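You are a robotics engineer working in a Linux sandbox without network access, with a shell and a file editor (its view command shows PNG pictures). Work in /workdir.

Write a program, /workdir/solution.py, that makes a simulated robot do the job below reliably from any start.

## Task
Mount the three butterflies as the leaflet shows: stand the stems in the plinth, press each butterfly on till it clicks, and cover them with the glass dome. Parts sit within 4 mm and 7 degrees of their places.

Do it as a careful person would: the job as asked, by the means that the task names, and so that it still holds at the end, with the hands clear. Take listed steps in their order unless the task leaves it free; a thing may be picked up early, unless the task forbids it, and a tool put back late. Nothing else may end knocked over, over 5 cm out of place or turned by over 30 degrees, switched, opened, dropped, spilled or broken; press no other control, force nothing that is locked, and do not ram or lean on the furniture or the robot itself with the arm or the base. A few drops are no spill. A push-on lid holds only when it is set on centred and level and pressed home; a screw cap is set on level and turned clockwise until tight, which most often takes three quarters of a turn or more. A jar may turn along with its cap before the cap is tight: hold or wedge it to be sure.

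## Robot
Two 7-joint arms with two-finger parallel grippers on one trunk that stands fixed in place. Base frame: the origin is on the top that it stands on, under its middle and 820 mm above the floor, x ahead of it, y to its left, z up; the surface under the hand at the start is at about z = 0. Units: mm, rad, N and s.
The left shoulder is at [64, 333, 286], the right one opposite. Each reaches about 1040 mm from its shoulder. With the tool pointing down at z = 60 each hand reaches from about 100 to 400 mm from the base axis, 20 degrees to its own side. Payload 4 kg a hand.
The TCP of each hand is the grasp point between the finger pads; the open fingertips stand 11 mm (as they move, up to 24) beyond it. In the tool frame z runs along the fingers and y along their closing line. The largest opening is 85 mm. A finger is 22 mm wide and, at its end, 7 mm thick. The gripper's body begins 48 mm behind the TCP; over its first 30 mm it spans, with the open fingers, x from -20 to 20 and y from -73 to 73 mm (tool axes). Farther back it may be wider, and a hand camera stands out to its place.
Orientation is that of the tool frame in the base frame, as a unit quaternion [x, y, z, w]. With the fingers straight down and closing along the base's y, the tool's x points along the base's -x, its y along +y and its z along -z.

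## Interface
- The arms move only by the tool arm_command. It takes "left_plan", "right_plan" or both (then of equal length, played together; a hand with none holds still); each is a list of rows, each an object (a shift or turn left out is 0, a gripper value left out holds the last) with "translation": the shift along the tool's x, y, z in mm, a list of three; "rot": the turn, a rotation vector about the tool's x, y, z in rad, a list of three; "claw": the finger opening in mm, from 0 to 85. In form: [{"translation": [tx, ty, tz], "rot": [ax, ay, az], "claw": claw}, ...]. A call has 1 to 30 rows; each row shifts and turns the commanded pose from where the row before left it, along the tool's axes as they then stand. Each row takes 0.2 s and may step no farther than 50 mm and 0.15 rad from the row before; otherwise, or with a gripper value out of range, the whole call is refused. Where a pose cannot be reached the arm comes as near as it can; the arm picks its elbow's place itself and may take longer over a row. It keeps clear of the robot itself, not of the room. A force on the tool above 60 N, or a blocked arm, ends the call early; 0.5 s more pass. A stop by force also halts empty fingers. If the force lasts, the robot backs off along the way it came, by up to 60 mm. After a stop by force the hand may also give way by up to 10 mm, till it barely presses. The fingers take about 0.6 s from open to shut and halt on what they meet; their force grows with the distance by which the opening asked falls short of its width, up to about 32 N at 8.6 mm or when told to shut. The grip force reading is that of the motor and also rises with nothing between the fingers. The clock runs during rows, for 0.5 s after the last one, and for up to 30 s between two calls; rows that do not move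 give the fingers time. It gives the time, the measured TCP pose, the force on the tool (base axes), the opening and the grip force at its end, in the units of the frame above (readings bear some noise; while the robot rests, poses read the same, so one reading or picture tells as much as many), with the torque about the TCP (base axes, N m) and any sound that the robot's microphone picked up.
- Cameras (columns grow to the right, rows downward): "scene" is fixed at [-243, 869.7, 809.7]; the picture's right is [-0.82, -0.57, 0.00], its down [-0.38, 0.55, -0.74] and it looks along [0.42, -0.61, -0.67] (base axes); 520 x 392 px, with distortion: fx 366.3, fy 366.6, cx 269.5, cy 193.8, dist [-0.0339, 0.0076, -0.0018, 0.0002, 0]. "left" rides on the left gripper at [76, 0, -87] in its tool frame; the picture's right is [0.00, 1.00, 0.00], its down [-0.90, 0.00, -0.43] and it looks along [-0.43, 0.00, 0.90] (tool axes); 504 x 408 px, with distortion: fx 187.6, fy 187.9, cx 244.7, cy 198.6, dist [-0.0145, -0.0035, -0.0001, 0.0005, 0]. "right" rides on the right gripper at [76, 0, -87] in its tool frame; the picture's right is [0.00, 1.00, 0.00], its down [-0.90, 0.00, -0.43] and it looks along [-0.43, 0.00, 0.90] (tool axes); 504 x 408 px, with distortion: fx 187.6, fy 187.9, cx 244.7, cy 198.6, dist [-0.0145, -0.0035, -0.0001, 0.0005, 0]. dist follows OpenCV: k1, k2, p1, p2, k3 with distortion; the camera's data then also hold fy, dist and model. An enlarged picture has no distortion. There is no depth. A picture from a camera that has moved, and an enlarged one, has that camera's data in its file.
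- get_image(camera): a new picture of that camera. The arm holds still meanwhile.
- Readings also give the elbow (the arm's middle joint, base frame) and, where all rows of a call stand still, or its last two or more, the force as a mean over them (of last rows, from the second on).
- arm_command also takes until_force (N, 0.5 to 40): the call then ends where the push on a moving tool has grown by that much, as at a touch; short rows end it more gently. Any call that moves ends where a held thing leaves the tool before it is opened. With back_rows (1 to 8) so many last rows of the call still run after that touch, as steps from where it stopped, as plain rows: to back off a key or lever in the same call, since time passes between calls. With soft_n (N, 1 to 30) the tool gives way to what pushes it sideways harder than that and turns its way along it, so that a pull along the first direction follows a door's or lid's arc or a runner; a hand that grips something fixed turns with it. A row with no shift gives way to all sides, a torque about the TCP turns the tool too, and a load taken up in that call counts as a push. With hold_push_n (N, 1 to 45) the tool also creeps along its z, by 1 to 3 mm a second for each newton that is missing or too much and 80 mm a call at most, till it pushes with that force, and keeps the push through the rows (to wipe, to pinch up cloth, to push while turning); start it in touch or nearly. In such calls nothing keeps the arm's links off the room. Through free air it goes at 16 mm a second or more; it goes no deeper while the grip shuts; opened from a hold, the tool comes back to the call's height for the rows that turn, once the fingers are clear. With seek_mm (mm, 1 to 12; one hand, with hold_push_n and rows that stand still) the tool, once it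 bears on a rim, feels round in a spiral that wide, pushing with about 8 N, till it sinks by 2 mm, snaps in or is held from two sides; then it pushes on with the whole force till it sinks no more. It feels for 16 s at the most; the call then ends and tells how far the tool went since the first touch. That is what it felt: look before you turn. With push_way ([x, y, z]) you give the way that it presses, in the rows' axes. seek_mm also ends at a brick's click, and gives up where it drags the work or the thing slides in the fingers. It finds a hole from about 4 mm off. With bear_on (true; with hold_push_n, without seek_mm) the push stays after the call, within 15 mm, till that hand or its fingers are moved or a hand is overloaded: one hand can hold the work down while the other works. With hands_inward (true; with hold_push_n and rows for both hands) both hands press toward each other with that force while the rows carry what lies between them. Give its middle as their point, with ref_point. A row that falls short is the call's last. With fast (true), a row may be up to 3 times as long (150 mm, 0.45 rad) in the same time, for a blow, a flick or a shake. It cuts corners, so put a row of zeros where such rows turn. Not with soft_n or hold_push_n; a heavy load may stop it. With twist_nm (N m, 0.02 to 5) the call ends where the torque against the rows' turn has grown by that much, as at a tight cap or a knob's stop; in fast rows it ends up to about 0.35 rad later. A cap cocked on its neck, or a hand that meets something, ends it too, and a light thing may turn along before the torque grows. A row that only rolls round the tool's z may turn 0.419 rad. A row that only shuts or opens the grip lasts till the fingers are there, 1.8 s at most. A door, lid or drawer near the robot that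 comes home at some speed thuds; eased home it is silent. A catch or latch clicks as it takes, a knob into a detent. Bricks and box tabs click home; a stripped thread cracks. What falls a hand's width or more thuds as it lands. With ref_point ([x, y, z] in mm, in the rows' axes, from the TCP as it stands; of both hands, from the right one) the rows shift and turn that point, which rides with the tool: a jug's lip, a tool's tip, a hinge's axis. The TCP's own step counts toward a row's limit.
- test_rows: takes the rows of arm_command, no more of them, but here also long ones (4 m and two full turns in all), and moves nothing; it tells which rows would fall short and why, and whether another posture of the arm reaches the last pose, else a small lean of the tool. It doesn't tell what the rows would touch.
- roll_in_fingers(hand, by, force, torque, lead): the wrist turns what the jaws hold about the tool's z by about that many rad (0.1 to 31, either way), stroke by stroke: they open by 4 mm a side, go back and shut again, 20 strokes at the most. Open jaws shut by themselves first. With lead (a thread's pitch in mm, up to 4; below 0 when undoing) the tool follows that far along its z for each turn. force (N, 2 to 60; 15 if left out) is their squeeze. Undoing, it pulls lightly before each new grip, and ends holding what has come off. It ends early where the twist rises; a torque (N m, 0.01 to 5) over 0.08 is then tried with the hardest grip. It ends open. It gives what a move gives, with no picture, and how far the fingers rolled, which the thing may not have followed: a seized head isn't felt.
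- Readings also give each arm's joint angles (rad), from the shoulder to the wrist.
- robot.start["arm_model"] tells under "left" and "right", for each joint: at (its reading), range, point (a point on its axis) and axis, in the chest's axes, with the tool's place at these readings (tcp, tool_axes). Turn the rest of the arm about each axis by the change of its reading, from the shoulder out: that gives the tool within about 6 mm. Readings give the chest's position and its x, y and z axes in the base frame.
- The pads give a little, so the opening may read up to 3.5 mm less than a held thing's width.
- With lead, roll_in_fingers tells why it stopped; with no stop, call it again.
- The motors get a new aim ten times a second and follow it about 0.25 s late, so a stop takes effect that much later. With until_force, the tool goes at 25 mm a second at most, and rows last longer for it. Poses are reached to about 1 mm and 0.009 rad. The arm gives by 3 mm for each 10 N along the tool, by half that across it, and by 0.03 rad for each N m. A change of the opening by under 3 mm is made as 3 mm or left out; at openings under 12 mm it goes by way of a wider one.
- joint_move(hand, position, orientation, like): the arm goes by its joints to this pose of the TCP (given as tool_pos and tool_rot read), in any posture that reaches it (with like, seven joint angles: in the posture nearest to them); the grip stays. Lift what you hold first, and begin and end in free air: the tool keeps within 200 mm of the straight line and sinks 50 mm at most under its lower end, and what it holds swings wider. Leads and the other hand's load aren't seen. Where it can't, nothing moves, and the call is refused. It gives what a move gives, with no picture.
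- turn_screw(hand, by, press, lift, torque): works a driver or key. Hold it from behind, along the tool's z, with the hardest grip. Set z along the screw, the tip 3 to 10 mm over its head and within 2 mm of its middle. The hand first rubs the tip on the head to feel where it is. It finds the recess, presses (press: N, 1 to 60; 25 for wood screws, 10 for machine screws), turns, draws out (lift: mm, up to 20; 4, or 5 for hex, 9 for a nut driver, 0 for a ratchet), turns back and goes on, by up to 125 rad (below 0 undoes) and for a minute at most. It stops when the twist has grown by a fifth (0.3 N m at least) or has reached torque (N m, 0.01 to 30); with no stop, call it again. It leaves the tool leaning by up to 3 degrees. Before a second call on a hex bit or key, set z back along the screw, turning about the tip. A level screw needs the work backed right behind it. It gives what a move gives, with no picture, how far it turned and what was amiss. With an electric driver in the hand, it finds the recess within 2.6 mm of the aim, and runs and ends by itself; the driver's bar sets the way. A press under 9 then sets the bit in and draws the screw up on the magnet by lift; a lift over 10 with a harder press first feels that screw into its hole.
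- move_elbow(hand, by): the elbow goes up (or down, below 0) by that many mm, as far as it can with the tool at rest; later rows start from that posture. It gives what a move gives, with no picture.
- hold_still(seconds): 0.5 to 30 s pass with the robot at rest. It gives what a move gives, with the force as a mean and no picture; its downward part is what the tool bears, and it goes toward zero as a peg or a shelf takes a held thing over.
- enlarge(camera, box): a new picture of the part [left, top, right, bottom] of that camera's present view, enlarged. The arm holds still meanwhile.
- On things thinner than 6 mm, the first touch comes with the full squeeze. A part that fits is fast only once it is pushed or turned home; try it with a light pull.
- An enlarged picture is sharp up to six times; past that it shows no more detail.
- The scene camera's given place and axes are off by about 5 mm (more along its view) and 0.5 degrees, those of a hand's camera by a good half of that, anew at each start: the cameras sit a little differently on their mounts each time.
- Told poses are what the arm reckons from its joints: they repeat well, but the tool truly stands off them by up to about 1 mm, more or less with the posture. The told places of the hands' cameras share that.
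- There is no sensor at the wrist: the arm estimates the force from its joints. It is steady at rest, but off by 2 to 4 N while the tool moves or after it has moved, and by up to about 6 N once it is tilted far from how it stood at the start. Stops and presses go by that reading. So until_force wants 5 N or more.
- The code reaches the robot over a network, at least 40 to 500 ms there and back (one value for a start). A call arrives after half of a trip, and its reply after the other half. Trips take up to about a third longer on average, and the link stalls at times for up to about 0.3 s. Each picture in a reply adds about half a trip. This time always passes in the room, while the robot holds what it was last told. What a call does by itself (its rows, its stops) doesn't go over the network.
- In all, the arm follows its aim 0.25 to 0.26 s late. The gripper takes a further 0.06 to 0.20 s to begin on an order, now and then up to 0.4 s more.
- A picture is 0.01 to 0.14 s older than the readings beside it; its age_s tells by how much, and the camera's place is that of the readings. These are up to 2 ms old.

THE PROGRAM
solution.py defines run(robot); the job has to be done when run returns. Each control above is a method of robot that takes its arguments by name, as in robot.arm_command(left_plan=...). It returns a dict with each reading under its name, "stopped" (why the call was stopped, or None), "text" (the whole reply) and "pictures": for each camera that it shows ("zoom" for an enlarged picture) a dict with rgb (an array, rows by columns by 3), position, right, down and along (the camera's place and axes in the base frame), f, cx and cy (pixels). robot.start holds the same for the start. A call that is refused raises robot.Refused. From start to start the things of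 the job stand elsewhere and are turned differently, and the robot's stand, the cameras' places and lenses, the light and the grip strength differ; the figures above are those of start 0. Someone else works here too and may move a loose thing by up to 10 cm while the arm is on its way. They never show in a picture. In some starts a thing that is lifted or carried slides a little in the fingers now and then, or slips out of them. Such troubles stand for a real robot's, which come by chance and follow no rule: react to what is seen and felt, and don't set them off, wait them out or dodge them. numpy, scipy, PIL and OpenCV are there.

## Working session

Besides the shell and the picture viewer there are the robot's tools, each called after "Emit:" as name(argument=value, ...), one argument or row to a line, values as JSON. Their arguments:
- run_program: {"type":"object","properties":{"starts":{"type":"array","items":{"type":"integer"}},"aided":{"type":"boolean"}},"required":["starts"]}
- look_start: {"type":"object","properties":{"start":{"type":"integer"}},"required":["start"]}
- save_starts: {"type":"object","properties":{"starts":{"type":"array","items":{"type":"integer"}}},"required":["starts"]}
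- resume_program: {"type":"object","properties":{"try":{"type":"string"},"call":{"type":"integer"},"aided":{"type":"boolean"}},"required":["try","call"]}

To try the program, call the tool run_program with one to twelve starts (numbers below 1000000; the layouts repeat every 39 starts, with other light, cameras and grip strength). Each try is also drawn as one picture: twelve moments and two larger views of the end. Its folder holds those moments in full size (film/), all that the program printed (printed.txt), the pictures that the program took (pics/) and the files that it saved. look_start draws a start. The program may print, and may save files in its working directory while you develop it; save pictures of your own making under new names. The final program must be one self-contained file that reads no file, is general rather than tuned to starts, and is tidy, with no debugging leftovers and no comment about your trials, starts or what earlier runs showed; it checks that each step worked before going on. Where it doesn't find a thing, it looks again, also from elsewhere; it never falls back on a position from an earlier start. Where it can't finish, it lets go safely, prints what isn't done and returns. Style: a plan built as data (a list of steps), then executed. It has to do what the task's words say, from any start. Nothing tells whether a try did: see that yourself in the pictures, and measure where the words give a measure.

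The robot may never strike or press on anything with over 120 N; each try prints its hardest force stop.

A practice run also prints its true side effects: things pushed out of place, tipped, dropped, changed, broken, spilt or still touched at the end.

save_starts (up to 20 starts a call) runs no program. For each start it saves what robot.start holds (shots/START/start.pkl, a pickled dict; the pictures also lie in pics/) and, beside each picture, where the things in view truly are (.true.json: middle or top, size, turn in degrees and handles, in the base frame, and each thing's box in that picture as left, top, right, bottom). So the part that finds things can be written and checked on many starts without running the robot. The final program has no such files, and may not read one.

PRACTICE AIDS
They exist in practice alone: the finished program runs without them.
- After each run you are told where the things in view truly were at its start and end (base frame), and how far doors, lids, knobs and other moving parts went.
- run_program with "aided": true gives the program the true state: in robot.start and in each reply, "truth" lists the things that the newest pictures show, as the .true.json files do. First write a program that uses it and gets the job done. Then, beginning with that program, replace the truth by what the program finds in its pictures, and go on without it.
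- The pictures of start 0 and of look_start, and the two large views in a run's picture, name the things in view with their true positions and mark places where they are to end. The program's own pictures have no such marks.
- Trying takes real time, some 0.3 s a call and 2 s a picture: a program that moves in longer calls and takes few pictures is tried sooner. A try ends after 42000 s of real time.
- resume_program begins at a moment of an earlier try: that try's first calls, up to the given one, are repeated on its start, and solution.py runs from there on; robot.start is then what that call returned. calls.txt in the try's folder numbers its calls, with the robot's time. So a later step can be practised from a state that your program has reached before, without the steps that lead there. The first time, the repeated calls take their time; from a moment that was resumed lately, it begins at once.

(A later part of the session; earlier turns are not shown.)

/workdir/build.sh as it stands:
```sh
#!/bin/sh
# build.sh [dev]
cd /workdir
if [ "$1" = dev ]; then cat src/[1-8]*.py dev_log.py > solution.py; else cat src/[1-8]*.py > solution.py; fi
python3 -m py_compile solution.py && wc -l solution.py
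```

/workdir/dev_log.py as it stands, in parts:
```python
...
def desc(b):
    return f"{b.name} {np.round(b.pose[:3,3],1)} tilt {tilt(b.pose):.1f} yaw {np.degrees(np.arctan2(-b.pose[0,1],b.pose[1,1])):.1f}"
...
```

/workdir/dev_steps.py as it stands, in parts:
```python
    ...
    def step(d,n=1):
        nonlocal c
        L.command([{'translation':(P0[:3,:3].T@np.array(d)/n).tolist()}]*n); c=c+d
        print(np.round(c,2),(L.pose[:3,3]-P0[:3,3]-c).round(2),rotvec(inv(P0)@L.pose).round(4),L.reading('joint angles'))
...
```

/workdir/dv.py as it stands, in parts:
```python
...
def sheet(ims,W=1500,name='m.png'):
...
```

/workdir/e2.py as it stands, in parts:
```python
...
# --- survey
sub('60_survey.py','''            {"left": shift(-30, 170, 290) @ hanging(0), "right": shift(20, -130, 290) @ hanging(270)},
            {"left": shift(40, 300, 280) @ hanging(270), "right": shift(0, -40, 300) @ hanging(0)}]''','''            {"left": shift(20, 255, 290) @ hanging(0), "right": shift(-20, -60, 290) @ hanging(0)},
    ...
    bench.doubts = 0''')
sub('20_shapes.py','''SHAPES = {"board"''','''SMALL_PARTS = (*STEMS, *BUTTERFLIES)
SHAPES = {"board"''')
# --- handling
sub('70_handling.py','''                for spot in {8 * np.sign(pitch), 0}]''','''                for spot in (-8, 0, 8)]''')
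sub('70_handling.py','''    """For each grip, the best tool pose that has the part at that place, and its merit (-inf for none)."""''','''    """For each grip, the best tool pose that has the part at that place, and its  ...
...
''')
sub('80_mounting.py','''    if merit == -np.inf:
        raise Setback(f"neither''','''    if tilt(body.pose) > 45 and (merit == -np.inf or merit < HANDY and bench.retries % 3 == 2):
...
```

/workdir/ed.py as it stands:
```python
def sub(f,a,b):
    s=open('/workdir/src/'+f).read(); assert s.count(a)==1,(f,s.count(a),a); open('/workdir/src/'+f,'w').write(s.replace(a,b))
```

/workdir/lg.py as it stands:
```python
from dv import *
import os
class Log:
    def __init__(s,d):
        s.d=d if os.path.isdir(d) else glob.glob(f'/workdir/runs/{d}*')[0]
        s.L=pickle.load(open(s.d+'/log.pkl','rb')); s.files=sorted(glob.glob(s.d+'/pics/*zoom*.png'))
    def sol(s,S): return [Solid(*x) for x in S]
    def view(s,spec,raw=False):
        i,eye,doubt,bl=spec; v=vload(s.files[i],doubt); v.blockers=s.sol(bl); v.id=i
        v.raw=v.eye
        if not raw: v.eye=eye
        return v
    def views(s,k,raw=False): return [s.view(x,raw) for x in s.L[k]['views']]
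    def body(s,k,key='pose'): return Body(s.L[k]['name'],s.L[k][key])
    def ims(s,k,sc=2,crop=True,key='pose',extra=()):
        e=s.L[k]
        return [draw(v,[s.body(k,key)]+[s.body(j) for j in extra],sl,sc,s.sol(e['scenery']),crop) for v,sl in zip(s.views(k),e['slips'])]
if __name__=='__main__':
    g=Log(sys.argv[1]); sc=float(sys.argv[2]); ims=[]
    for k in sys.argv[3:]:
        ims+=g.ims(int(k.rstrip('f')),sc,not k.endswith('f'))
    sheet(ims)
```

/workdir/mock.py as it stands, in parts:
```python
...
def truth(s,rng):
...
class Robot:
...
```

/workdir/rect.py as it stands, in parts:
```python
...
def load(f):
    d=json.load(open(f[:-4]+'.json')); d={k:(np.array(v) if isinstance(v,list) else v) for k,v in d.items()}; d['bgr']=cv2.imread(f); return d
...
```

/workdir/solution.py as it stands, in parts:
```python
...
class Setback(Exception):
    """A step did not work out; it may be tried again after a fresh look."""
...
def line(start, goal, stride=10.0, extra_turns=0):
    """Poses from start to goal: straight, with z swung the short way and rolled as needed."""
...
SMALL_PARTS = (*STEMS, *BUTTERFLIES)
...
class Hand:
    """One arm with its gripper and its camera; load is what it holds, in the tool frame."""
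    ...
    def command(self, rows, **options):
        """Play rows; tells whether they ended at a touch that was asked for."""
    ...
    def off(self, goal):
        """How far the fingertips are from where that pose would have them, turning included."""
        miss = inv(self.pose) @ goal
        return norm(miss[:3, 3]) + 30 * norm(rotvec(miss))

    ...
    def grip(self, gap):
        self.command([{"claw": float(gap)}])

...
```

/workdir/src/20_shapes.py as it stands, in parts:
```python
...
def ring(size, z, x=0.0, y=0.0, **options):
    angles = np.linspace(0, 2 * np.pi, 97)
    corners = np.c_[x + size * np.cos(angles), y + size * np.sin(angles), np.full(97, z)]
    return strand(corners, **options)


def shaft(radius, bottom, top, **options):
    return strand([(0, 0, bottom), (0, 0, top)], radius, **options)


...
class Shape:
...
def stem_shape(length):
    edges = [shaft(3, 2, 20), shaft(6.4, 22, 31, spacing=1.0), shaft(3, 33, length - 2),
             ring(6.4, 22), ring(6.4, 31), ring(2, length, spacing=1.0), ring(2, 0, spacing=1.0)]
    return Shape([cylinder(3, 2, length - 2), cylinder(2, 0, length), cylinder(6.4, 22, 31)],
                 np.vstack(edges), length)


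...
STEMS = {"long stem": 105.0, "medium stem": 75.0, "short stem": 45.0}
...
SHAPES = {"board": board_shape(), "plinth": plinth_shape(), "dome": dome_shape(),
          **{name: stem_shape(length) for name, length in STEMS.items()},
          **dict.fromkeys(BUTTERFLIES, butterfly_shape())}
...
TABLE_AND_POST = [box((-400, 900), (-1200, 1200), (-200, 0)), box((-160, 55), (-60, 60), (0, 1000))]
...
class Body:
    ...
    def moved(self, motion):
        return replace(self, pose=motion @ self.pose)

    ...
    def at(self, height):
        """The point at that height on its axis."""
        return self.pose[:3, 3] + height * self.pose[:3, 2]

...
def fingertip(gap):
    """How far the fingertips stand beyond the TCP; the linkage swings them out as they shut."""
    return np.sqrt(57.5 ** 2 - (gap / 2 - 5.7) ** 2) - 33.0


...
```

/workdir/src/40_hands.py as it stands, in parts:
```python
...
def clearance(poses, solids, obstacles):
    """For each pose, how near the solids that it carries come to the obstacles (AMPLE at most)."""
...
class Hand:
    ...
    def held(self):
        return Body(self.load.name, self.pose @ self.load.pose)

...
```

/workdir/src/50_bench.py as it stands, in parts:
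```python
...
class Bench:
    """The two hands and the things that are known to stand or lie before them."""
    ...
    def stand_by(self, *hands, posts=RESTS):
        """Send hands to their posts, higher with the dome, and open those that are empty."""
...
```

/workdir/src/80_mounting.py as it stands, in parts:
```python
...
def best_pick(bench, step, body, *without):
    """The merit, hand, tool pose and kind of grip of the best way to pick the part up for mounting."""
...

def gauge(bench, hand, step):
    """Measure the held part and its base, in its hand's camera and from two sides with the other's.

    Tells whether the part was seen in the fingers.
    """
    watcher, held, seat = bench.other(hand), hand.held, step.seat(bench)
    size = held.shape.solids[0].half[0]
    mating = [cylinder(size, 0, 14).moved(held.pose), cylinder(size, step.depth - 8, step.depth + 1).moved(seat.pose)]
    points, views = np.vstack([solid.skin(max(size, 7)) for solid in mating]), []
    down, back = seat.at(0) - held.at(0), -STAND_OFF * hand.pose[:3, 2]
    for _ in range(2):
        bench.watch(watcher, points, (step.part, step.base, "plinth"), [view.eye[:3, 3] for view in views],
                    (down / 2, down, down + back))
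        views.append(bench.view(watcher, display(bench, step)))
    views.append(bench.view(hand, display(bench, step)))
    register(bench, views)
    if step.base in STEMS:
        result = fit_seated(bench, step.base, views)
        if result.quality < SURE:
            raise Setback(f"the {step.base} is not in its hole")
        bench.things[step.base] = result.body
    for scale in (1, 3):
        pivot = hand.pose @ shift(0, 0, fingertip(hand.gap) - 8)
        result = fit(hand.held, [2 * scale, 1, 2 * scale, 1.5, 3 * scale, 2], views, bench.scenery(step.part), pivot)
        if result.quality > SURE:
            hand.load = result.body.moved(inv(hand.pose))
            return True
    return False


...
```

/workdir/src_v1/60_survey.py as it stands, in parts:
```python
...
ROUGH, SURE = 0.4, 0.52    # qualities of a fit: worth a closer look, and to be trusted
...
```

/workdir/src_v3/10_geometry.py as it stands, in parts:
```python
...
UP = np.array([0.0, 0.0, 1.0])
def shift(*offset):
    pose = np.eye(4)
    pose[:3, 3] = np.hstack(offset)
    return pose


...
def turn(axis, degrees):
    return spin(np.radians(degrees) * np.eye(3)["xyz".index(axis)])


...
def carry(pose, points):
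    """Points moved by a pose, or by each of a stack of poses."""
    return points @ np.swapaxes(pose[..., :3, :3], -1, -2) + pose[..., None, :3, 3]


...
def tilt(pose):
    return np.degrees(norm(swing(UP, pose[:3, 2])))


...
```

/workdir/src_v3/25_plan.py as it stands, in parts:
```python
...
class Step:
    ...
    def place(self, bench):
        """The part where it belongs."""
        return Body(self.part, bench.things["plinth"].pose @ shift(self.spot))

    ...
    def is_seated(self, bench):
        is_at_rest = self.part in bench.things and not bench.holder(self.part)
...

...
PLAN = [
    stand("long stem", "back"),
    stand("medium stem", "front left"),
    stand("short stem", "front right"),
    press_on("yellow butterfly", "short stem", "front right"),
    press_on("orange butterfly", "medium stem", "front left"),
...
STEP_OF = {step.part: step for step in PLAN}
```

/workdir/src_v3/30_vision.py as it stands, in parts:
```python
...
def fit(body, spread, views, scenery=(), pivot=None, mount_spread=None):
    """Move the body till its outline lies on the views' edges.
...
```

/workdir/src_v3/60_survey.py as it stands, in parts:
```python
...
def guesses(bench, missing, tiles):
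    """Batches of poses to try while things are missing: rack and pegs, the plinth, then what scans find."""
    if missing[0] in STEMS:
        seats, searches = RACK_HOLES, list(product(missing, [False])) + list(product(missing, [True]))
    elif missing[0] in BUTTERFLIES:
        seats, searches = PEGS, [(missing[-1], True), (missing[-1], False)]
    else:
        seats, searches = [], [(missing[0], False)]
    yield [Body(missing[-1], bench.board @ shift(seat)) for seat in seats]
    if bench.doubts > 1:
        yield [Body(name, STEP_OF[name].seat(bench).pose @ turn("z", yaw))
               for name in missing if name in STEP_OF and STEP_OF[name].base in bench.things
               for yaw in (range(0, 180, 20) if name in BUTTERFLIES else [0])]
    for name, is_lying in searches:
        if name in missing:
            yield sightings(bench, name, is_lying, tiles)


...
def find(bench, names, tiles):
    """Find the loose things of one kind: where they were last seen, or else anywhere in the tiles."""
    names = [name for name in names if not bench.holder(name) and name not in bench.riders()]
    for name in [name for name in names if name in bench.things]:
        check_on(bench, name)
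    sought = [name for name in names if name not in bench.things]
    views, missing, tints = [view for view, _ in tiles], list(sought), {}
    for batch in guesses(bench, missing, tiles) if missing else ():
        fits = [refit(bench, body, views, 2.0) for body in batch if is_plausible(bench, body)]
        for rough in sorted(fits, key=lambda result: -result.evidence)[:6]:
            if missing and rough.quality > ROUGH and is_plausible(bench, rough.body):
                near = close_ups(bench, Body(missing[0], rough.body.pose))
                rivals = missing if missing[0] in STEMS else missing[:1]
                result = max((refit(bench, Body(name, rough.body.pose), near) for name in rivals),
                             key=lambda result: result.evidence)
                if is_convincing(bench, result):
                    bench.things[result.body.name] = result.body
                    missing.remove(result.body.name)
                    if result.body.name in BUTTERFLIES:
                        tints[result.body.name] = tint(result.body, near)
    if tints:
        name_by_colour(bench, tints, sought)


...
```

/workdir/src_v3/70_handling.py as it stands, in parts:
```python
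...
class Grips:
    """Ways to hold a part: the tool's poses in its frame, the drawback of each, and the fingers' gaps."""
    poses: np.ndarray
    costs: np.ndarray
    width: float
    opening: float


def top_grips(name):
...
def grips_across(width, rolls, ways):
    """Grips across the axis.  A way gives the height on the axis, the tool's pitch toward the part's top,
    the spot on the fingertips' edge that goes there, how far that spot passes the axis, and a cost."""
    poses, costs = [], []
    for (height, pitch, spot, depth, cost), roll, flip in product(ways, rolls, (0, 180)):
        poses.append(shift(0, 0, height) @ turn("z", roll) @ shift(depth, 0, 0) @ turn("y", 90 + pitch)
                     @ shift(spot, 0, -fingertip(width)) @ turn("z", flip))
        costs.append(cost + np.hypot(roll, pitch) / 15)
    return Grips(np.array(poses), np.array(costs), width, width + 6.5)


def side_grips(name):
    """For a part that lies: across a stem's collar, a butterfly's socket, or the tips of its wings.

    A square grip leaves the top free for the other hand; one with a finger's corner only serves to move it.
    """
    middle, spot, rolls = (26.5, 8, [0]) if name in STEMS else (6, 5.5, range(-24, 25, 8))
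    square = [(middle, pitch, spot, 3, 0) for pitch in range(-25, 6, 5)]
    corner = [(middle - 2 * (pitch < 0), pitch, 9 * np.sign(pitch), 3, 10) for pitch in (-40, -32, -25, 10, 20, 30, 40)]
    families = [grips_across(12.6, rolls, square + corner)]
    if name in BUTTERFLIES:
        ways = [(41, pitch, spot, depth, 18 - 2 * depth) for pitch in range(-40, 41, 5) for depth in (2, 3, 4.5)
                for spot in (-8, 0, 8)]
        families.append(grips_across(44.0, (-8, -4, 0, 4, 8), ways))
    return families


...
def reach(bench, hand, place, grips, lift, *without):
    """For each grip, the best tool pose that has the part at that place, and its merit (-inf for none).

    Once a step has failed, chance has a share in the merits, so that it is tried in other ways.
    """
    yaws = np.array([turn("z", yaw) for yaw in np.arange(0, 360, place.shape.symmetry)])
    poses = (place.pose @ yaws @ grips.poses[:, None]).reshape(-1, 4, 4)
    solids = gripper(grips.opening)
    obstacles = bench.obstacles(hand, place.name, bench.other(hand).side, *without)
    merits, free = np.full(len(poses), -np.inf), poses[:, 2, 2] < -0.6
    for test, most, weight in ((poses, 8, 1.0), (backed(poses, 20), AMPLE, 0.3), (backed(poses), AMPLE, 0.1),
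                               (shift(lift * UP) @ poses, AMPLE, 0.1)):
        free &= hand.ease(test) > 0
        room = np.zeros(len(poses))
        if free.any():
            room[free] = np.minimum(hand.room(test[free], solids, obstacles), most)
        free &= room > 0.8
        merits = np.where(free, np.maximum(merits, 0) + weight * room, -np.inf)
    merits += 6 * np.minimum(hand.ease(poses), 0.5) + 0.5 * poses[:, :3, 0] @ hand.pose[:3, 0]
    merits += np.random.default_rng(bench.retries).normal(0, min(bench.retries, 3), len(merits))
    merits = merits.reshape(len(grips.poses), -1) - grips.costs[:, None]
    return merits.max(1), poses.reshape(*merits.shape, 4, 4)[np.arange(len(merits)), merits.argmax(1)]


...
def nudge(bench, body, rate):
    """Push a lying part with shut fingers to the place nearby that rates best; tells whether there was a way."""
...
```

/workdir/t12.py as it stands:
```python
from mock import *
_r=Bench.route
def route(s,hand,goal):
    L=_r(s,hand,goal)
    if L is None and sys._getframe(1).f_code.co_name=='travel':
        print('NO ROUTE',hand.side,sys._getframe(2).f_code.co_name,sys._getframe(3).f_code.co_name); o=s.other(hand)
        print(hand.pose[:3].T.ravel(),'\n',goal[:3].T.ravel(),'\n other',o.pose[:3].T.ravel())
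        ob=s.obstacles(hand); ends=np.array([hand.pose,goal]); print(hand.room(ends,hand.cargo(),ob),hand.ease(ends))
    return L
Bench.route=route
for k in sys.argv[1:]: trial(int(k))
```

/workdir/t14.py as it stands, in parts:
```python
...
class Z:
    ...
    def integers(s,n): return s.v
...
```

```bash
cd /workdir && nproc && cat dv.py | head -60 && cat > t31.py <<'EOF'
"""replay stem fits with other shapes"""
from lg import *
import multiprocessing as mp,dv
def shape(length,sp,csp):
    edges = [shaft(3, 2, 20,spacing=sp), shaft(6.4, 22, 31, spacing=1.0), shaft(3, 33, length - 2,spacing=sp),
             ring(6.4, 22,spacing=csp), ring(6.4, 31,spacing=csp), ring(2, length, spacing=1.0), ring(2, 0, spacing=1.0)]
    return Shape(SHAPES['long stem' if length>100 else 'medium stem' if length>70 else 'short stem'].solids,np.vstack(edges),length)
VAR=[(1.5,1.5),(3,1.5),(4.5,1.5)]
def work(d):
    g=Log(d); out=[]; n={}
    for k,e in enumerate(g.L):
        if e['name'] not in STEMS or e['quality']<.42 or e['seen'].sum()<.3 or len(e['views'])==4: continue
        b=g.body(k); t=e['truth']
        if not t: continue
        ok=norm(b.at(b.shape.length/2)-t['centre'])<4
        key=(e['tag'][0],ok,tilt(b.pose)>45)
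        if not ok and not key[2]: continue
        n[key]=n.get(key,0)+1
        if n[key]>(12 if key[2] else 5): continue
        V=g.views(k); row=[]
        for v in VAR:
            F=fit(Body(e['name'],e['pose0'],shape(STEMS[e['name']],*v)),e['spread'],V,g.sol(e['scenery']),e['pivot'])
            row.append((F.quality,norm(F.body.at(b.shape.length/2)-t['centre']),abs(tilt(F.body.pose)-t['tilt'])))
        out.append((key,d,k,e['name'],np.array(row)))
    return out
if __name__=='__main__':
    D=sorted(glob.glob('/workdir/runs/022_*')+glob.glob('/workdir/runs/019_*')[:5])
    with mp.Pool() as p: O=sum(p.map(work,D),[])
    for key in sorted({o[0] for o in O}):
        A=np.array([o[4] for o in O if o[0]==key]); print(key,len(A))
        for i,v in enumerate(VAR): print('   ',v,'q',np.percentile(A[:,i,0],[0,10,50,90,100]).round(2),'err',np.percentile(A[:,i,1],[50,100]).round(1),'tilt',np.percentile(A[:,i,2],[50,100]).round(1))
EOF
time OMP_NUM_THREADS=1 python3 t31.py
```

```text
2
import glob,json,pickle,time,sys
exec(''.join(open(f).read() for f in sorted(glob.glob('/workdir/src/[1-8]*.py'))))
def vload(f,doubt=0.5):
    p=json.load(open(f[:-4]+'.json')); p['rgb']=cv2.imread(f)[...,::-1]; return View(p,eye_of(p),[],doubt)
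def draw(view,bodies,slip=None,sc=2,scenery=(),crop=False,solids=()):
    v=copy(view)
    if slip is not None: v.eye=view.eye@twist(slip)
    im=cv2.resize(np.uint8(np.clip(view.rgb[...,::-1]*255,0,255)),None,fx=sc,fy=sc,interpolation=cv2.INTER_CUBIC)
    allp=[]
    for b in bodies:
        P,al,ac,w=outline(b,v.eye[:3,3]); sh=v.shows(P,scenery); uv=(v.pixels(P)+.5)*sc-.5
        for q,s in zip(uv,sh):
            if abs(q).max()<5000: cv2.circle(im,tuple(int(round(t*16)) for t in q),16,(255,0,255) if s else (255,255,0),-1,cv2.LINE_AA,4)
        allp.append(uv)
    for s in solids:
        if s.is_round:
            a=np.linspace(0,2*np.pi,25); L=[np.c_[s.half[0]*np.cos(a),s.half[0]*np.sin(a),0*a+z*s.half[2]] for z in (-1,1)]
        else:
            L=[np.array([[1,1,z],[1,-1,z],[-1,-1,z],[-1,1,z],[1,1,z]])*s.half for z in (-1,1)]+[np.array([[x,y,-1],[x,y,1]])*s.half for x in(-1,1) for y in (-1,1)]
        for l in L:
            P=carry(s.frame,l)
            if (((P-v.eye[:3,3])@v.eye[:3,2])>5).all(): cv2.polylines(im,[np.int32((v.pixels(P)+.5)*sc)],False,(0,255,0),1)
    if crop and allp:
        a=np.vstack(allp); lo=np.maximum(a.min(0)-25,0).astype(int); hi=(a.max(0)+25).astype(int); c=im[lo[1]:max(hi[1],0),lo[0]:max(hi[0],0)]
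        if c.size: im=c
    return im
def sheet(ims,W=1500,name='m.png'):
    rows=[];cur=[];w=0
    for i in ims:
        if w+i.shape[1]>W and cur: rows.append(cur);cur=[];w=0
        cur.append(i);w+=i.shape[1]+3
    rows.append(cur)
    R=[np.hstack([np.pad(i,((0,max(j.shape[0] for j in r)-i.shape[0]+3),(0,3),(0,0))) for i in r]) for r in rows]
    M=max(r.shape[1] for r in R)
    cv2.imwrite('/workdir/'+name,np.vstack([np.pad(r,((0,0),(0,M-r.shape[1]),(0,0))) for r in R]))
def desc(b): return f"{b.name} {np.round(b.pose[:3,3],2)} z{np.round(b.pose[:3,2],3)} tilt {tilt(b.pose):.1f} yaw {np.degrees(np.arctan2(-b.pose[0,1],b.pose[1,1])):.1f}"
np.set_printoptions(precision=2,suppress=True,linewidth=160)
def rectify(view,frame,ra,rb,s=14,grid=2,slip=None):
    """frame: y right, z up, plane x=0"""
    v=copy(view)
    if slip is not None: v.eye=view.eye@twist(slip)
    A=np.arange(ra[0],ra[1],1/s);Bv=np.arange(rb[1],rb[0],-1/s)
    P=frame[:3,3]+A[None,:,None]*frame[:3,1]+Bv[:,None,None]*frame[:3,2]
    im=np.uint8(np.clip(cv2.remap(v.rgb[...,::-1].copy(),np.float32(v.pixels(P)),None,cv2.INTER_CUBIC),0,1)**.8*255); ov=im.copy()
    for t in range(int(np.ceil(ra[0]/grid))*grid,ra[1],grid):
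        x=int(round((t-ra[0])*s)); cv2.line(ov,(x,0),(x,im.shape[0]),(255,255,0),1)
        for o in (im,ov): cv2.putText(o,str(t),(x+1,10),0,.33,(0,0,255))
    for t in range(int(np.ceil(rb[0]/grid))*grid,rb[1],grid):
        y=int(round((rb[1]-t)*s)); cv2.line(ov,(0,y),(im.shape[1],y),(255,255,0),1)
        for o in (im,ov): cv2.putText(o,str(t),(0,y-1),0,.33,(0,0,255))
    return cv2.addWeighted(im,.75,ov,.25,0)
('check_on', np.False_, np.True_) 7
    (1.5, 1.5) q [0.53 0.53 0.54 0.58 0.63] err [263.  325.1] tilt [89.2 90. ]
    (3, 1.5) q [0.43 0.43 0.45 0.46 0.47] err [263.  324.8] tilt [89.2 89.5]
    (4.5, 1.5) q [0.18 0.29 0.38 0.39 0.39] err [263.  323.6] tilt [89.1 90. ]
('check_on', np.True_, np.False_) 14
    (1.5, 1.5) q [0.71 0.74 0.8  0.84 0.85] err [1.6 2. ] tilt [0.3 0.7]
    (3, 1.5) q [0.7  0.73 0.8  0.83 0.84] err [1.6 2. ] tilt [0.4 0.6]
    (4.5, 1.5) q [0.68 0.73 0.8  0.82 0.83] err [1.6 2. ] tilt [0.4 0.6]
('find', np.False_, np.True_) 8
    (1.5, 1.5) q [0.44 0.48 0.54 0.6  0.62] err [260.4 356.2] tilt [47.9 90.4]
    (3, 1.5) q [0.28 0.33 0.42 0.46 0.48] err [260.3 356.3] tilt [47.7 90.9]
    (4.5, 1.5) q [0.24 0.3  0.35 0.39 0.4 ] err [260.  356.3] tilt [47.9 90.7]
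('find', np.True_, np.False_) 49
    (1.5, 1.5) q [0.71 0.73 0.8  0.83 0.86] err [0.9 1.9] tilt [0.2 0.6]
    (3, 1.5) q [0.69 0.74 0.79 0.82 0.87] err [0.9 1.9] tilt [0.2 0.6]
    (4.5, 1.5) q [0.66 0.74 0.79 0.82 0.87] err [0.9 1.9] tilt [0.2 0.6]
('gauge', np.True_, np.False_) 71
    (1.5, 1.5) q [0.62 0.7  0.77 0.82 0.85] err [0.7 1.4] tilt [0.3 1.1]
    (3, 1.5) q [0.6  0.68 0.76 0.81 0.84] err [0.7 1.4] tilt [0.3 1. ]
    (4.5, 1.5) q [0.62 0.68 0.76 0.82 0.85] err [0.7 1.4] tilt [0.3 1.1]
('review', np.True_, np.False_) 80
    (1.5, 1.5) q [0.69 0.76 0.82 0.86 0.91] err [0.7 1.5] tilt [0.2 1.2]
    (3, 1.5) q [0.69 0.75 0.81 0.85 0.9 ] err [0.7 1.5] tilt [0.2 1.2]
    (4.5, 1.5) q [0.67 0.75 0.8  0.84 0.89] err [0.7 1.5] tilt [0.2 1.2]
('take', np.False_, np.True_) 6
    (1.5, 1.5) q [0.45 0.48 0.52 0.55 0.55] err [264.8 265.8] tilt [80.7 96.4]
    (3, 1.5) q [0.33 0.35 0.39 0.43 0.43] err [264.8 265.8] tilt [83.6 97.2]
    (4.5, 1.5) q [0.28 0.29 0.33 0.35 0.35] err [264.9 265.8] tilt [82.2 96.2]
('take', np.True_, np.False_) 47
    (1.5, 1.5) q [0.72 0.75 0.81 0.86 0.87] err [0.8 1.8] tilt [0.2 1. ]
    (3, 1.5) q [0.71 0.75 0.82 0.85 0.88] err [0.8 1.8] tilt [0.2 1. ]
    (4.5, 1.5) q [0.71 0.75 0.81 0.85 0.88] err [0.8 1.8] tilt [0.2 1. ]
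real	0m54.039s
user	1m41.517s
sys	0m1.350s
```

```bash
cd /workdir && python3 - <<'EOF'
from ed import sub
sub('20_shapes.py','''    edges = [shaft(3, 2, 20), shaft(6.4, 22, 31, spacing=1.0), shaft(3, 33, length - 2),
''','''    """The collar and the ends count most, since any straight edge looks like the shaft."""
    edges = [shaft(3, 2, 20, spacing=4.5), shaft(6.4, 22, 31, spacing=1.0), shaft(3, 33, length - 2, spacing=4.5),
''')
EOF
cat > t32.py <<'EOF'
from lg import *
def re(g,k,name=None,pre=np.eye(4),spread=None):
    e=g.L[k]; F=fit(Body(name or e['name'],pre@e['pose0']),e['spread'] if spread is None else spread,g.views(k),g.sol(e['scenery']),e['pivot']); t=e['truth']
    print(k,desc(F.body),f'q {F.quality:.2f} ev {F.evidence:.1f}',F.shares,F.seen,(F.body.at(F.body.shape.length/2)-t['centre']) if t else '')
    return F
g=Log('022_start98')
for k in (96,97): re(g,k)
for d in (8,16,24): re(g,97,pre=shift(0,0,-d))
print()
g=Log('022_start91')
for n in STEMS: re(g,50,n)
for k in (53,54,55,114,115): re(g,k)
g2=Log('022_start79')
for k in (77,78,79,80,81): re(g2,k)
sheet(g.ims(50,2))
EOF
python3 t32.py
```

```text
96 long stem [ 297.69 -305.76   46.81] z[-0.01 -0.    1.  ] tilt 0.6 yaw 14.4 q 0.19 ev -72.4 [0.22 0.26 0.1 ] [0.71 0.8  0.87] [-4.83 -7.8  13.31]
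97 long stem [ 300.22 -297.02   41.71] z[-0.04 -0.09  1.  ] tilt 5.3 yaw 15.1 q 0.21 ev -68.6 [0.22 0.23 0.19] [0.75 0.83 0.94] [-3.73 -3.48  7.98]
97 long stem [ 299.5  -297.1    39.67] z[-0.01 -0.07  1.  ] tilt 4.2 yaw 14.9 q 0.23 ev -63.9 [0.29 0.2  0.21] [0.75 0.84 0.93] [-3.26 -2.86  6.03]
97 long stem [ 307.7  -290.46   34.61] z[-0.12 -0.15  0.98] tilt 11.1 yaw 16.0 q 0.76 ev 118.2 [0.77 0.77 0.75] [0.78 0.88 0.95] [-0.66 -0.28  0.13]
97 long stem [ 308.86 -289.18   25.93] z[-0.12 -0.15  0.98] tilt 11.0 yaw 16.1 q 0.47 ev 16.7 [0.49 0.44 0.49] [0.73 0.83 0.88] [ 0.46  1.06 -8.54]

50 long stem [ 288.65 -152.3    13.91] z[-0.01  0.01  1.  ] tilt 0.9 yaw -0.0 q 0.37 ev -26.0 [0.32 0.32 0.45 0.38] [0.93 0.93 0.91 0.91] [ -83.77 -141.6    35.4 ]
50 medium stem [ 288.11 -151.7    12.66] z[ 0. -0.  1.] tilt 0.1 yaw -0.0 q 0.46 ev 15.4 [0.37 0.37 0.58 0.51] [0.92 0.92 0.89 0.89] [ -83.84 -141.72   19.16]
50 short stem [ 290.23 -151.86   12.95] z[-0.04  0.03  1.  ] tilt 3.1 yaw -0.0 q 0.35 ev -27.2 [0.26 0.29 0.48 0.37] [0.95 0.94 0.88 0.88] [ -82.76 -141.16    4.42]
53 long stem [ 364.03 -151.4    12.27] z[ 0. -0.  1.] tilt 0.2 yaw -0.0 q 0.78 ev 87.7 [0.79 0.77] [0.92 0.92] [-0.92  1.45 -0.23]
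54 medium stem [ 364.08 -151.6    13.38] z[-0. -0.  1.] tilt 0.0 yaw -0.0 q 0.63 ev 45.5 [0.64 0.62] [0.92 0.91] [75.06  1.38  0.88]
55 short stem [ 364.28 -151.56   13.39] z[-0.01 -0.    1.  ] tilt 0.6 yaw -0.0 q 0.60 ev 34.7 [0.6 0.6] [0.91 0.89] [  -7.93 -141.6     4.89]
114 medium stem [371.22  -8.92   9.77] z[-0. -0.  1.] tilt 0.1 yaw -0.0 q 0.60 ev 41.7 [0.58 0.62] [1. 1.] [ 82.21 144.04  -2.73]
115 short stem [371.3   -8.68   9.54] z[-0.   -0.01  1.  ] tilt 0.4 yaw -0.0 q 0.79 ev 77.6 [0.84 0.73] [1. 1.] [-0.78  1.2   1.04]
77 long stem [ 316.53 -203.06   11.62] z[-0. -0.  1.] tilt 0.1 yaw -0.1 q 0.80 ev 92.2 [0.77 0.82] [0.93 0.92] [ 1.52 -0.14 -0.88]
78 medium stem [ 316.61 -203.32   12.27] z[-0.    0.01  1.  ] tilt 0.3 yaw -0.1 q 0.67 ev 53.1 [0.62 0.71] [0.92 0.91] [77.5  -0.12 -0.24]
79 short stem [ 316.63 -203.25   12.26] z[-0.  0.  1.] tilt 0.2 yaw -0.1 q 0.64 ev 41.7 [0.59 0.68] [0.91 0.89] [-30.45   3.8    3.76]
80 medium stem [ 240.35 -202.93   11.9 ] z[ 0. -0.  1.] tilt 0.1 yaw -0.1 q 0.80 ev 81.1 [0.78 0.82] [0.92 0.89] [ 1.37 -0.01 -0.6 ]
81 short stem [ 240.68 -203.11   12.65] z[-0.01  0.    1.  ] tilt 0.4 yaw -0.1 q 0.66 ev 45.6 [0.63 0.7 ] [0.91 0.88] [-106.47    3.96    4.15]
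```

View /workdir/m.png

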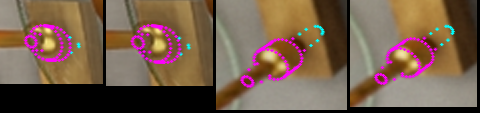

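```bash
cd /workdir && python3 - <<'EOF'
from lg import *
g=Log('022_start101'); print(g.L[188]['truth'])
ims=[cv2.imread(g.files[i]) for i in (128,129)]
ims=[cv2.resize(i,None,fx=1.45,fy=1.45,interpolation=cv2.INTER_CUBIC) for i in ims]
sheet(ims)
print([ (k,e['call'],np.round(e['truth']['centre'],0),e['truth']['yaw']) for k,e in enumerate(g.L) if e['name']=='dome' and e['truth'] and k>185][::8])
EOF
```

```text
{'name': 'glass dome', 'centre': [109.0, -68.0, 55.0], 'size': [111.0, 111.0, 179.0], 'yaw': 105.0, 'tilt': 90, 'foot_top_z': [-20.0, 130.0]}
[(188, 332, array([109., -68.,  55.]), 105.0), (196, 332, array([109., -68.,  55.]), 105.0), (228, 349, array([109., -68.,  55.]), 105.0), (260, 365, array([109., -68.,  55.]), 105.0), (268, 367, array([109., -68.,  55.]), 105.0), (300, 384, array([109., -68.,  55.]), 105.0), (332, 399, array([109., -68.,  55.]), 105.0), (340, 401, array([109., -68.,  55.]), 105.0)]
```

View /workdir/m.png

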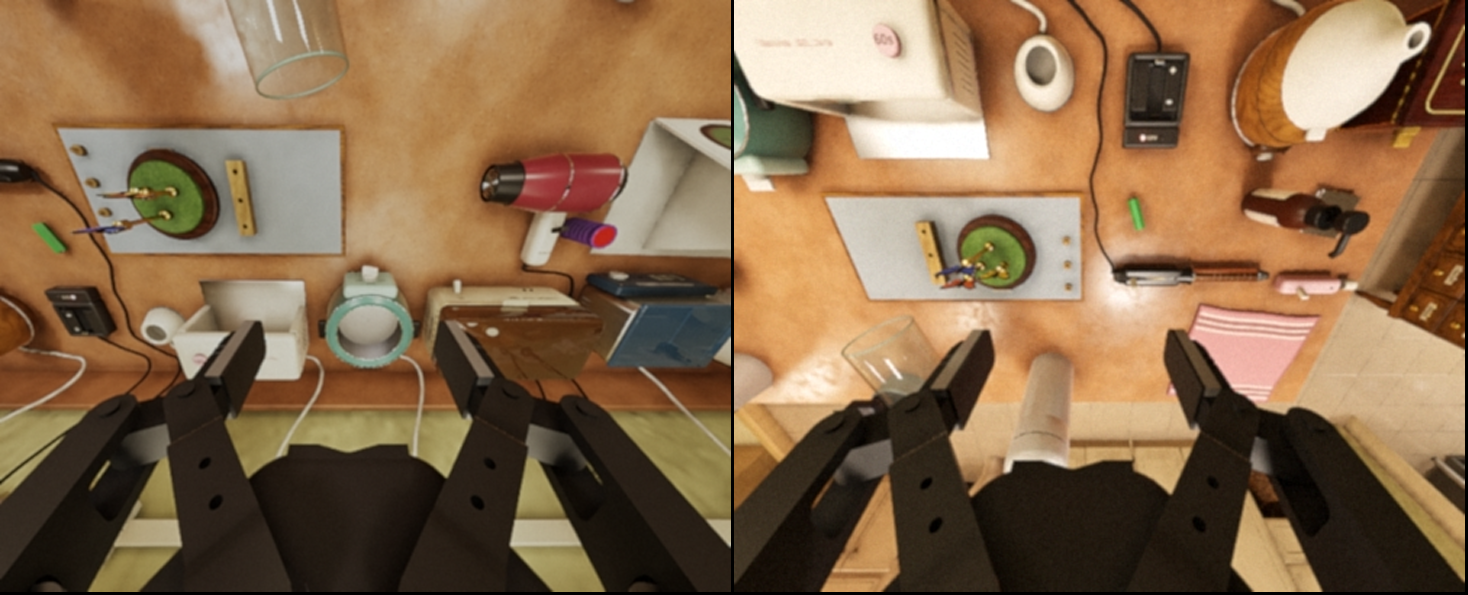

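```bash
cd /workdir && python3 - <<'EOF'
from ed import sub
sub('60_survey.py','''    yield [Body(missing[-1], bench.board @ shift(seat)) for seat in seats]
''','''    yield [Body(name, bench.board @ shift(seat)) for name, seat in product(missing, seats)]
''')
sub('60_survey.py','key=lambda result: -result.evidence)[:6]:','key=lambda result: -result.evidence)[:9]:')
sub('80_mounting.py','''    for scale in (1, 3):
        pivot = hand.pose @ shift(0, 0, fingertip(hand.gap) - 8)
        result = fit(hand.held, [2 * scale, 1, 2 * scale, 1.5, 3 * scale, 2], views, bench.scenery(step.part), pivot)
        if result.quality > SURE:
            hand.load = result.body.moved(inv(hand.pose))
            return True
    return False
''','''    result = fit_held(bench, hand, views)
    if result.quality > SURE:
        hand.load = result.body.moved(inv(hand.pose))
    return result.quality > SURE
''')
sub('80_mounting.py','''def gauge(bench, hand, step):''','''def fit_held(bench, hand, views):
    """Measure the load; if it is not as it was taken, it may have slid down or swung between the pads."""
    pivot, scenery = hand.pose @ shift(0, 0, fingertip(hand.gap) - 8), bench.scenery(hand.load.name)
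    result = fit(hand.held, [2, 1, 2, 1.5, 3, 2], views, scenery, pivot)
    if result.quality > SURE + 0.05:
        return result
    slid = [fit(hand.held.moved(shift(-drop * UP)), [5, 1, 4, 1.5, 9, 2], views, scenery, pivot)
            for drop in range(0, 21, 5)]
    return max([result, *slid], key=lambda result: result.quality)


def gauge(bench, hand, step):''')
sub('70_handling.py','''    width: float
    opening: float
''','''    width: float
    opening: float
    least_room: float = 0.8    # below 0, the fingers may brush what is near
''')
sub('70_handling.py','return Grips(np.array(poses), np.array(costs), width, width + 6.5)','return Grips(np.array(poses), np.array(costs), width, width + 6.5, -2.5)')
sub('70_handling.py','''        free &= room > 0.8
        merits = np.where(free, np.maximum(merits, 0) + weight * room, -np.inf)
''','''        free &= room > grips.least_room
        merits += weight * room - 10 * np.maximum(0.8 - room, 0)
    merits[~free] = -np.inf
''')
sub('70_handling.py','merits, free = np.full(len(poses), -np.inf), poses[:, 2, 2] < -0.6','merits, free = np.zeros(len(poses)), poses[:, 2, 2] < -0.6')
EOF
cat > t33.py <<'EOF'
"""Monte Carlo of dropped parts lying flat"""
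from mock import *
import multiprocessing as mp
def one(seed):
    rng=np.random.default_rng(seed); k=int(rng.integers(39)); T=truth(k,rng); R=Robot(k); b=Bench(R); R.bench=b; b.things.update(T); b.doubts=1
    b.stand_by(*b.hands); i=int(rng.integers(6)); step=PLAN[i]
    for s in PLAN[:i]: b.things[s.part]=s.place(b)
    src=b.things.pop(step.part).at(0); dst=step.place(b).at(0)
    for _ in range(500):
        p=src+(dst-src)*rng.random()+rng.normal(0,25,3); st=step.part in STEMS
        pose=shift(p[0],p[1],0)@turn('z',rng.random()*360)@turn('y',93 if st else 97)@shift(0,0,-26.5 if st else -6)
        body=Body(step.part,pose); obs=TABLE_AND_POST[:1]+b.scenery()
        zs=np.arange(45,4,-.5); g=clearance(np.array([shift(0,0,z)@pose for z in zs]),body.shape.solids,obs)
        j=np.argmax(g<0)
        if j==0: continue
        z=zs[j-1]
        if not (z<15.6 or 39<z<41.5): continue
        body=body.moved(shift(0,0,z-.3)); break
    b.things[step.part]=body
    m=best_pick(b,step,body)[0]; res='ok' if m>0 else 'tight' if m>-np.inf else 'no'
    ex=''
    if m<0:
        loose=[n for n in STEP_OF if n!=step.part and not STEP_OF[n].is_seated(b) and norm(b.things[n].at(0)-body.at(22))<200]
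        ex=' '.join(f'{n.split()[0]} {best_pick(b,step,body,n)[0]:.0f}' for n in loose)
        ex+=f' nudge {nudge(b,body,lambda p:0)}'
    print(seed,k,step.part,res,f'{m:.0f}',carry(inv(b.board),body.at(26.5 if st else 6))[0],body.pose[:2,2]*10,ex,flush=True)
    return res
if __name__=='__main__':
    with mp.Pool(2) as p: r=p.map(one,range(int(sys.argv[1]),int(sys.argv[2])),1)
    print({x:r.count(x) for x in set(r)})
EOF
OMP_NUM_THREADS=1 timeout 570 python3 t33.py 0 80 | grep -v " ok "
```

```text
6 17 yellow butterfly tight -6 [ -80.6 -141.2   14.7] [-4.8  8.7] blue 9 nudge True
14 5 orange butterfly tight -2 [-27.4 -72.5  40.7] [-5.5  8.2] blue -2 nudge False
18 34 short stem tight -106 [-25.  -25.7  40.2] [6.8 7.3] yellow -106 orange -106 blue -106 dome -45 nudge False
17 28 blue butterfly tight -4 [-85.8 -74.2  14.7] [-5.8  8.1]  nudge True
19 22 short stem tight -4 [  2.5 -75.1  40.2] [-2.  -9.8] yellow -4 orange -4 blue -4 nudge False
22 30 short stem tight -4 [20.6 89.  14.2] [10.  -0.8] dome 13 nudge False
24 14 medium stem tight -14 [-54.7   8.   14.2] [-9.  -4.2] short -14 yellow -14 orange -14 blue -14 dome -13 nudge False
26 33 short stem no -inf [-73.5 -72.2  14.2] [ 0.6 10. ] yellow -inf orange -inf blue -inf nudge False
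27 0 orange butterfly tight -33 [-104.9   31.4    6.7] [-6.1  7.8] dome -8 nudge False
33 34 short stem tight -5 [  9.6 -20.8  40.2] [-6.3  7.7] yellow -5 orange -5 blue -5 dome -5 nudge True
35 4 short stem tight -3 [65.6 32.6 14.2] [10.   0.1] dome -3 nudge True
43 19 yellow butterfly tight -36 [ -47.9 -121.1   14.7] [ 6.4 -7.6] orange -36 blue -15 nudge False
47 3 orange butterfly tight -8 [  37.8 -129.6   14.7] [ 9.5 -2.8] blue -8 nudge True
54 12 medium stem no -inf [-17.6  17.2  14.2] [-9.9  1.6] short -inf yellow -inf orange -inf blue -inf dome -inf nudge False
58 19 medium stem no -inf [-25.4  10.4  14.2] [-9.8 -2.1] short -inf yellow -inf orange -inf blue -inf nudge False
60 6 medium stem no -inf [-15.   13.4  14.2] [-9.5 -3.1] short -inf yellow -inf orange -inf blue -inf dome -inf nudge False
61 16 short stem tight -16 [ -4.7 -76.6  40.2] [10.  -0.2] orange -16 blue -16 nudge True
62 17 yellow butterfly tight -26 [ -23.2 -126.    14.7] [-7.6 -6.4] orange -26 blue -26 nudge False
67 30 short stem tight -9 [ 56.1 111.3  14.2] [-9.1  4.2] dome 14 nudge True
68 18 short stem no -inf [-51.8 140.4  14.2] [8.7 4.9] dome 14 nudge False
70 25 short stem tight -6 [  8.4 184.9  14.2] [9.9 1. ] blue -6 dome 14 nudge True
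72 37 blue butterfly tight -14 [ -79.5 -173.6   14.7] [-3.7  9.2]  nudge False
69 2 yellow butterfly tight -7 [  51.5 -144.9   14.7] [ 4.  -9.1] orange 8 blue -7 nudge True
74 7 blue butterfly tight -9 [-108.  -151.9    6.7] [-7.7  6.3]  nudge False
73 31 short stem tight -15 [-64.3  23.2  14.2] [ 6.1 -7.9] orange -15 blue -15 dome -15 nudge True
{'ok': 55, 'tight': 20, 'no': 5}
```

```bash
cd /workdir && python3 - <<'EOF'
from ed import sub
sub('70_handling.py','''    """For a part that lies: across a stem's collar, a butterfly's socket, or the tips of its wings.
''','''    """For a part that lies: across a stem's collar or shaft, a butterfly's socket, or the tips of its wings.
''')
sub('70_handling.py','''        families.append(grips_across(44.0, (-8, -4, 0, 4, 8), ways))
    return families
''','''        return families + [grips_across(44.0, (-8, -4, 0, 4, 8), ways)]
    ways = [(height, pitch, 10 * np.sign(pitch), 1.5, 6 + 4 * (height > middle))
            for height, pitch in product((9, *range(43, int(STEMS[name]), 12)), (-30, -15, 0, 15, 30))]
    return families + [grips_across(6.0, [0], ways)]
''')
EOF
sed -i 's/range(int(sys.argv\[1\]),int(sys.argv\[2\]))/list(map(int,sys.argv[1:]))/' t33.py
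OMP_NUM_THREADS=1 timeout 570 python3 t33.py 18 19 22 24 26 33 35 54 58 60 61 67 68 70 73; sed -n 25,62p src/70_handling.py
```

```text
19 22 short stem tight -0 [  2.5 -75.1  40.2] [-2.  -9.8] yellow -0 orange -0 blue -0 nudge False
18 34 short stem tight -4 [-25.  -25.7  40.2] [6.8 7.3] yellow -4 orange -4 blue -4 dome 2 nudge False
24 14 medium stem ok 4 [-54.7   8.   14.2] [-9.  -4.2] 
26 33 short stem ok 3 [-73.5 -72.2  14.2] [ 0.6 10. ] 
22 30 short stem tight -3 [20.6 89.  14.2] [10.  -0.8] dome 13 nudge False
33 34 short stem ok 4 [  9.6 -20.8  40.2] [-6.3  7.7] 
35 4 short stem ok 4 [65.6 32.6 14.2] [10.   0.1] 
58 19 medium stem ok 2 [-25.4  10.4  14.2] [-9.8 -2.1] 
54 12 medium stem tight -1 [-17.6  17.2  14.2] [-9.9  1.6] short -1 yellow -1 orange -1 blue -1 dome -1 nudge False
60 6 medium stem tight -20 [-15.   13.4  14.2] [-9.5 -3.1] short -20 yellow -20 orange -20 blue -20 dome -20 nudge False
61 16 short stem ok 4 [ -4.7 -76.6  40.2] [10.  -0.2] 
67 30 short stem ok 1 [ 56.1 111.3  14.2] [-9.1  4.2] 
68 18 short stem tight -22 [-51.8 140.4  14.2] [8.7 4.9] dome 14 nudge False
73 31 short stem ok 8 [-64.3  23.2  14.2] [ 6.1 -7.9] 
70 25 short stem tight -1 [  8.4 184.9  14.2] [9.9 1. ] blue -1 dome 14 nudge True
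{'ok': 8, 'tight': 7}
        floor, width = 16, 4.8
    else:
        floor, width, leans = 161, 24.0, np.arange(-20, 21, 10)
    poses = [shift(0, 0, floor + 6 * np.tan(np.radians(abs(lean)))) @ hanging(90, lean)
             @ shift(0, 0, -fingertip(width)) for lean in leans]
    return Grips(np.array(poses), (leans / 20) ** 2, width, width + PLAY)


def grips_across(width, rolls, ways):
    """Grips across the axis.  A way gives the height on the axis, the tool's pitch toward the part's top,
    the spot on the fingertips' edge that goes there, how far that spot passes the axis, and a cost."""
    poses, costs = [], []
    for (height, pitch, spot, depth, cost), roll, flip in product(ways, rolls, (0, 180)):
        poses.append(shift(0, 0, height) @ turn("z", roll) @ shift(depth, 0, 0) @ turn("y", 90 + pitch)
                     @ shift(spot, 0, -fingertip(width)) @ turn("z", flip))
        costs.append(cost + np.hypot(roll, pitch) / 15)
    return Grips(np.array(poses), np.array(costs), width, width + 6.5, -2.5)


def side_grips(name):
    """For a part that lies: across a stem's collar or shaft, a butterfly's socket, or the tips of its wings.

    A square grip leaves the top free for the other hand; one with a finger's corner only serves to move it.
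    """
    middle, spot, rolls = (26.5, 8, [0]) if name in STEMS else (6, 5.5, range(-24, 25, 8))
    square = [(middle, pitch, spot, 3, 0) for pitch in range(-25, 6, 5)]
    corner = [(middle - 2 * (pitch < 0), pitch, 9 * np.sign(pitch), 3, 10) for pitch in (-40, -32, -25, 10, 20, 30, 40)]
    families = [grips_across(12.6, rolls, square + corner)]
    if name in BUTTERFLIES:
        ways = [(41, pitch, spot, depth, 18 - 2 * depth) for pitch in range(-40, 41, 5) for depth in (2, 3, 4.5)
                for spot in (-8, 0, 8)]
        return families + [grips_across(44.0, (-8, -4, 0, 4, 8), ways)]
    ways = [(height, pitch, 10 * np.sign(pitch), 1.5, 6 + 4 * (height > middle))
            for height, pitch in product((9, *range(43, int(STEMS[name]), 12)), (-30, -15, 0, 15, 30))]
    return families + [grips_across(6.0, [0], ways)]


def present_grip(hand):
```

```bash
cd /workdir && cat > dev_drop.py <<'EOF'

# ---- dev: injected drops
_move=Hand.move
def move(self,goal,stride,**o):
    if 'rng' not in DEV:
        DEV['rng']=np.random.default_rng(int(self.lens['rgb'].sum())%10**6); DEV['victims']=list(DEV['rng'].choice(SMALL_PARTS,NDROP,replace=False)); print('victims',DEV['victims'])
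    rng=DEV['rng']
    if self.load and self.load.name in DEV['victims'] and not o and self.off(goal)>25 and rng.random()<(.25 if stride<10 else .7):
        L=line(self.pose,goal,3); _move(self,L[int(len(L)*rng.uniform(.3,1))-1],stride)
        DEV['victims'].remove(self.load.name); print('DROP',desc(self.held))
        self.grip(self.gap+8); self.command(3*[{}]); self.grip(0)
        raise Setback('dev drop')
    return _move(self,goal,stride,**o)
Hand.move=move
NDROP=1
EOF
./build.sh dev && cat dev_drop.py >> solution.py && OMP_NUM_THREADS=1 timeout 500 python3 t12.py 1 13 17 2>&1 | tail -8
```

```text
1762 solution.py
1 [ 275. -250.] r:long(10) l:medium(0) l:short(0) r:yellow(30) l:orange(20) l:blue(8) hand_over r:blue(48) r:dome(0) OK calls 193 rows 1136 ease -0.03 cpu 37
13 [ 325. -200.] l:long(0) l:medium(10) l:short(10) r:yellow(20) l:orange(20) l:blue(10) r:dome(0) OK calls 194 rows 1192 ease 0.01 cpu 66
17 [ 275. -250.] r:long(10) l:medium(0) l:short(10) r:yellow(30) l:orange(15w) hand_over r:orange(66) l:blue(20) r:dome(0) OK calls 213 rows 1296 ease -0.09 cpu 42
```

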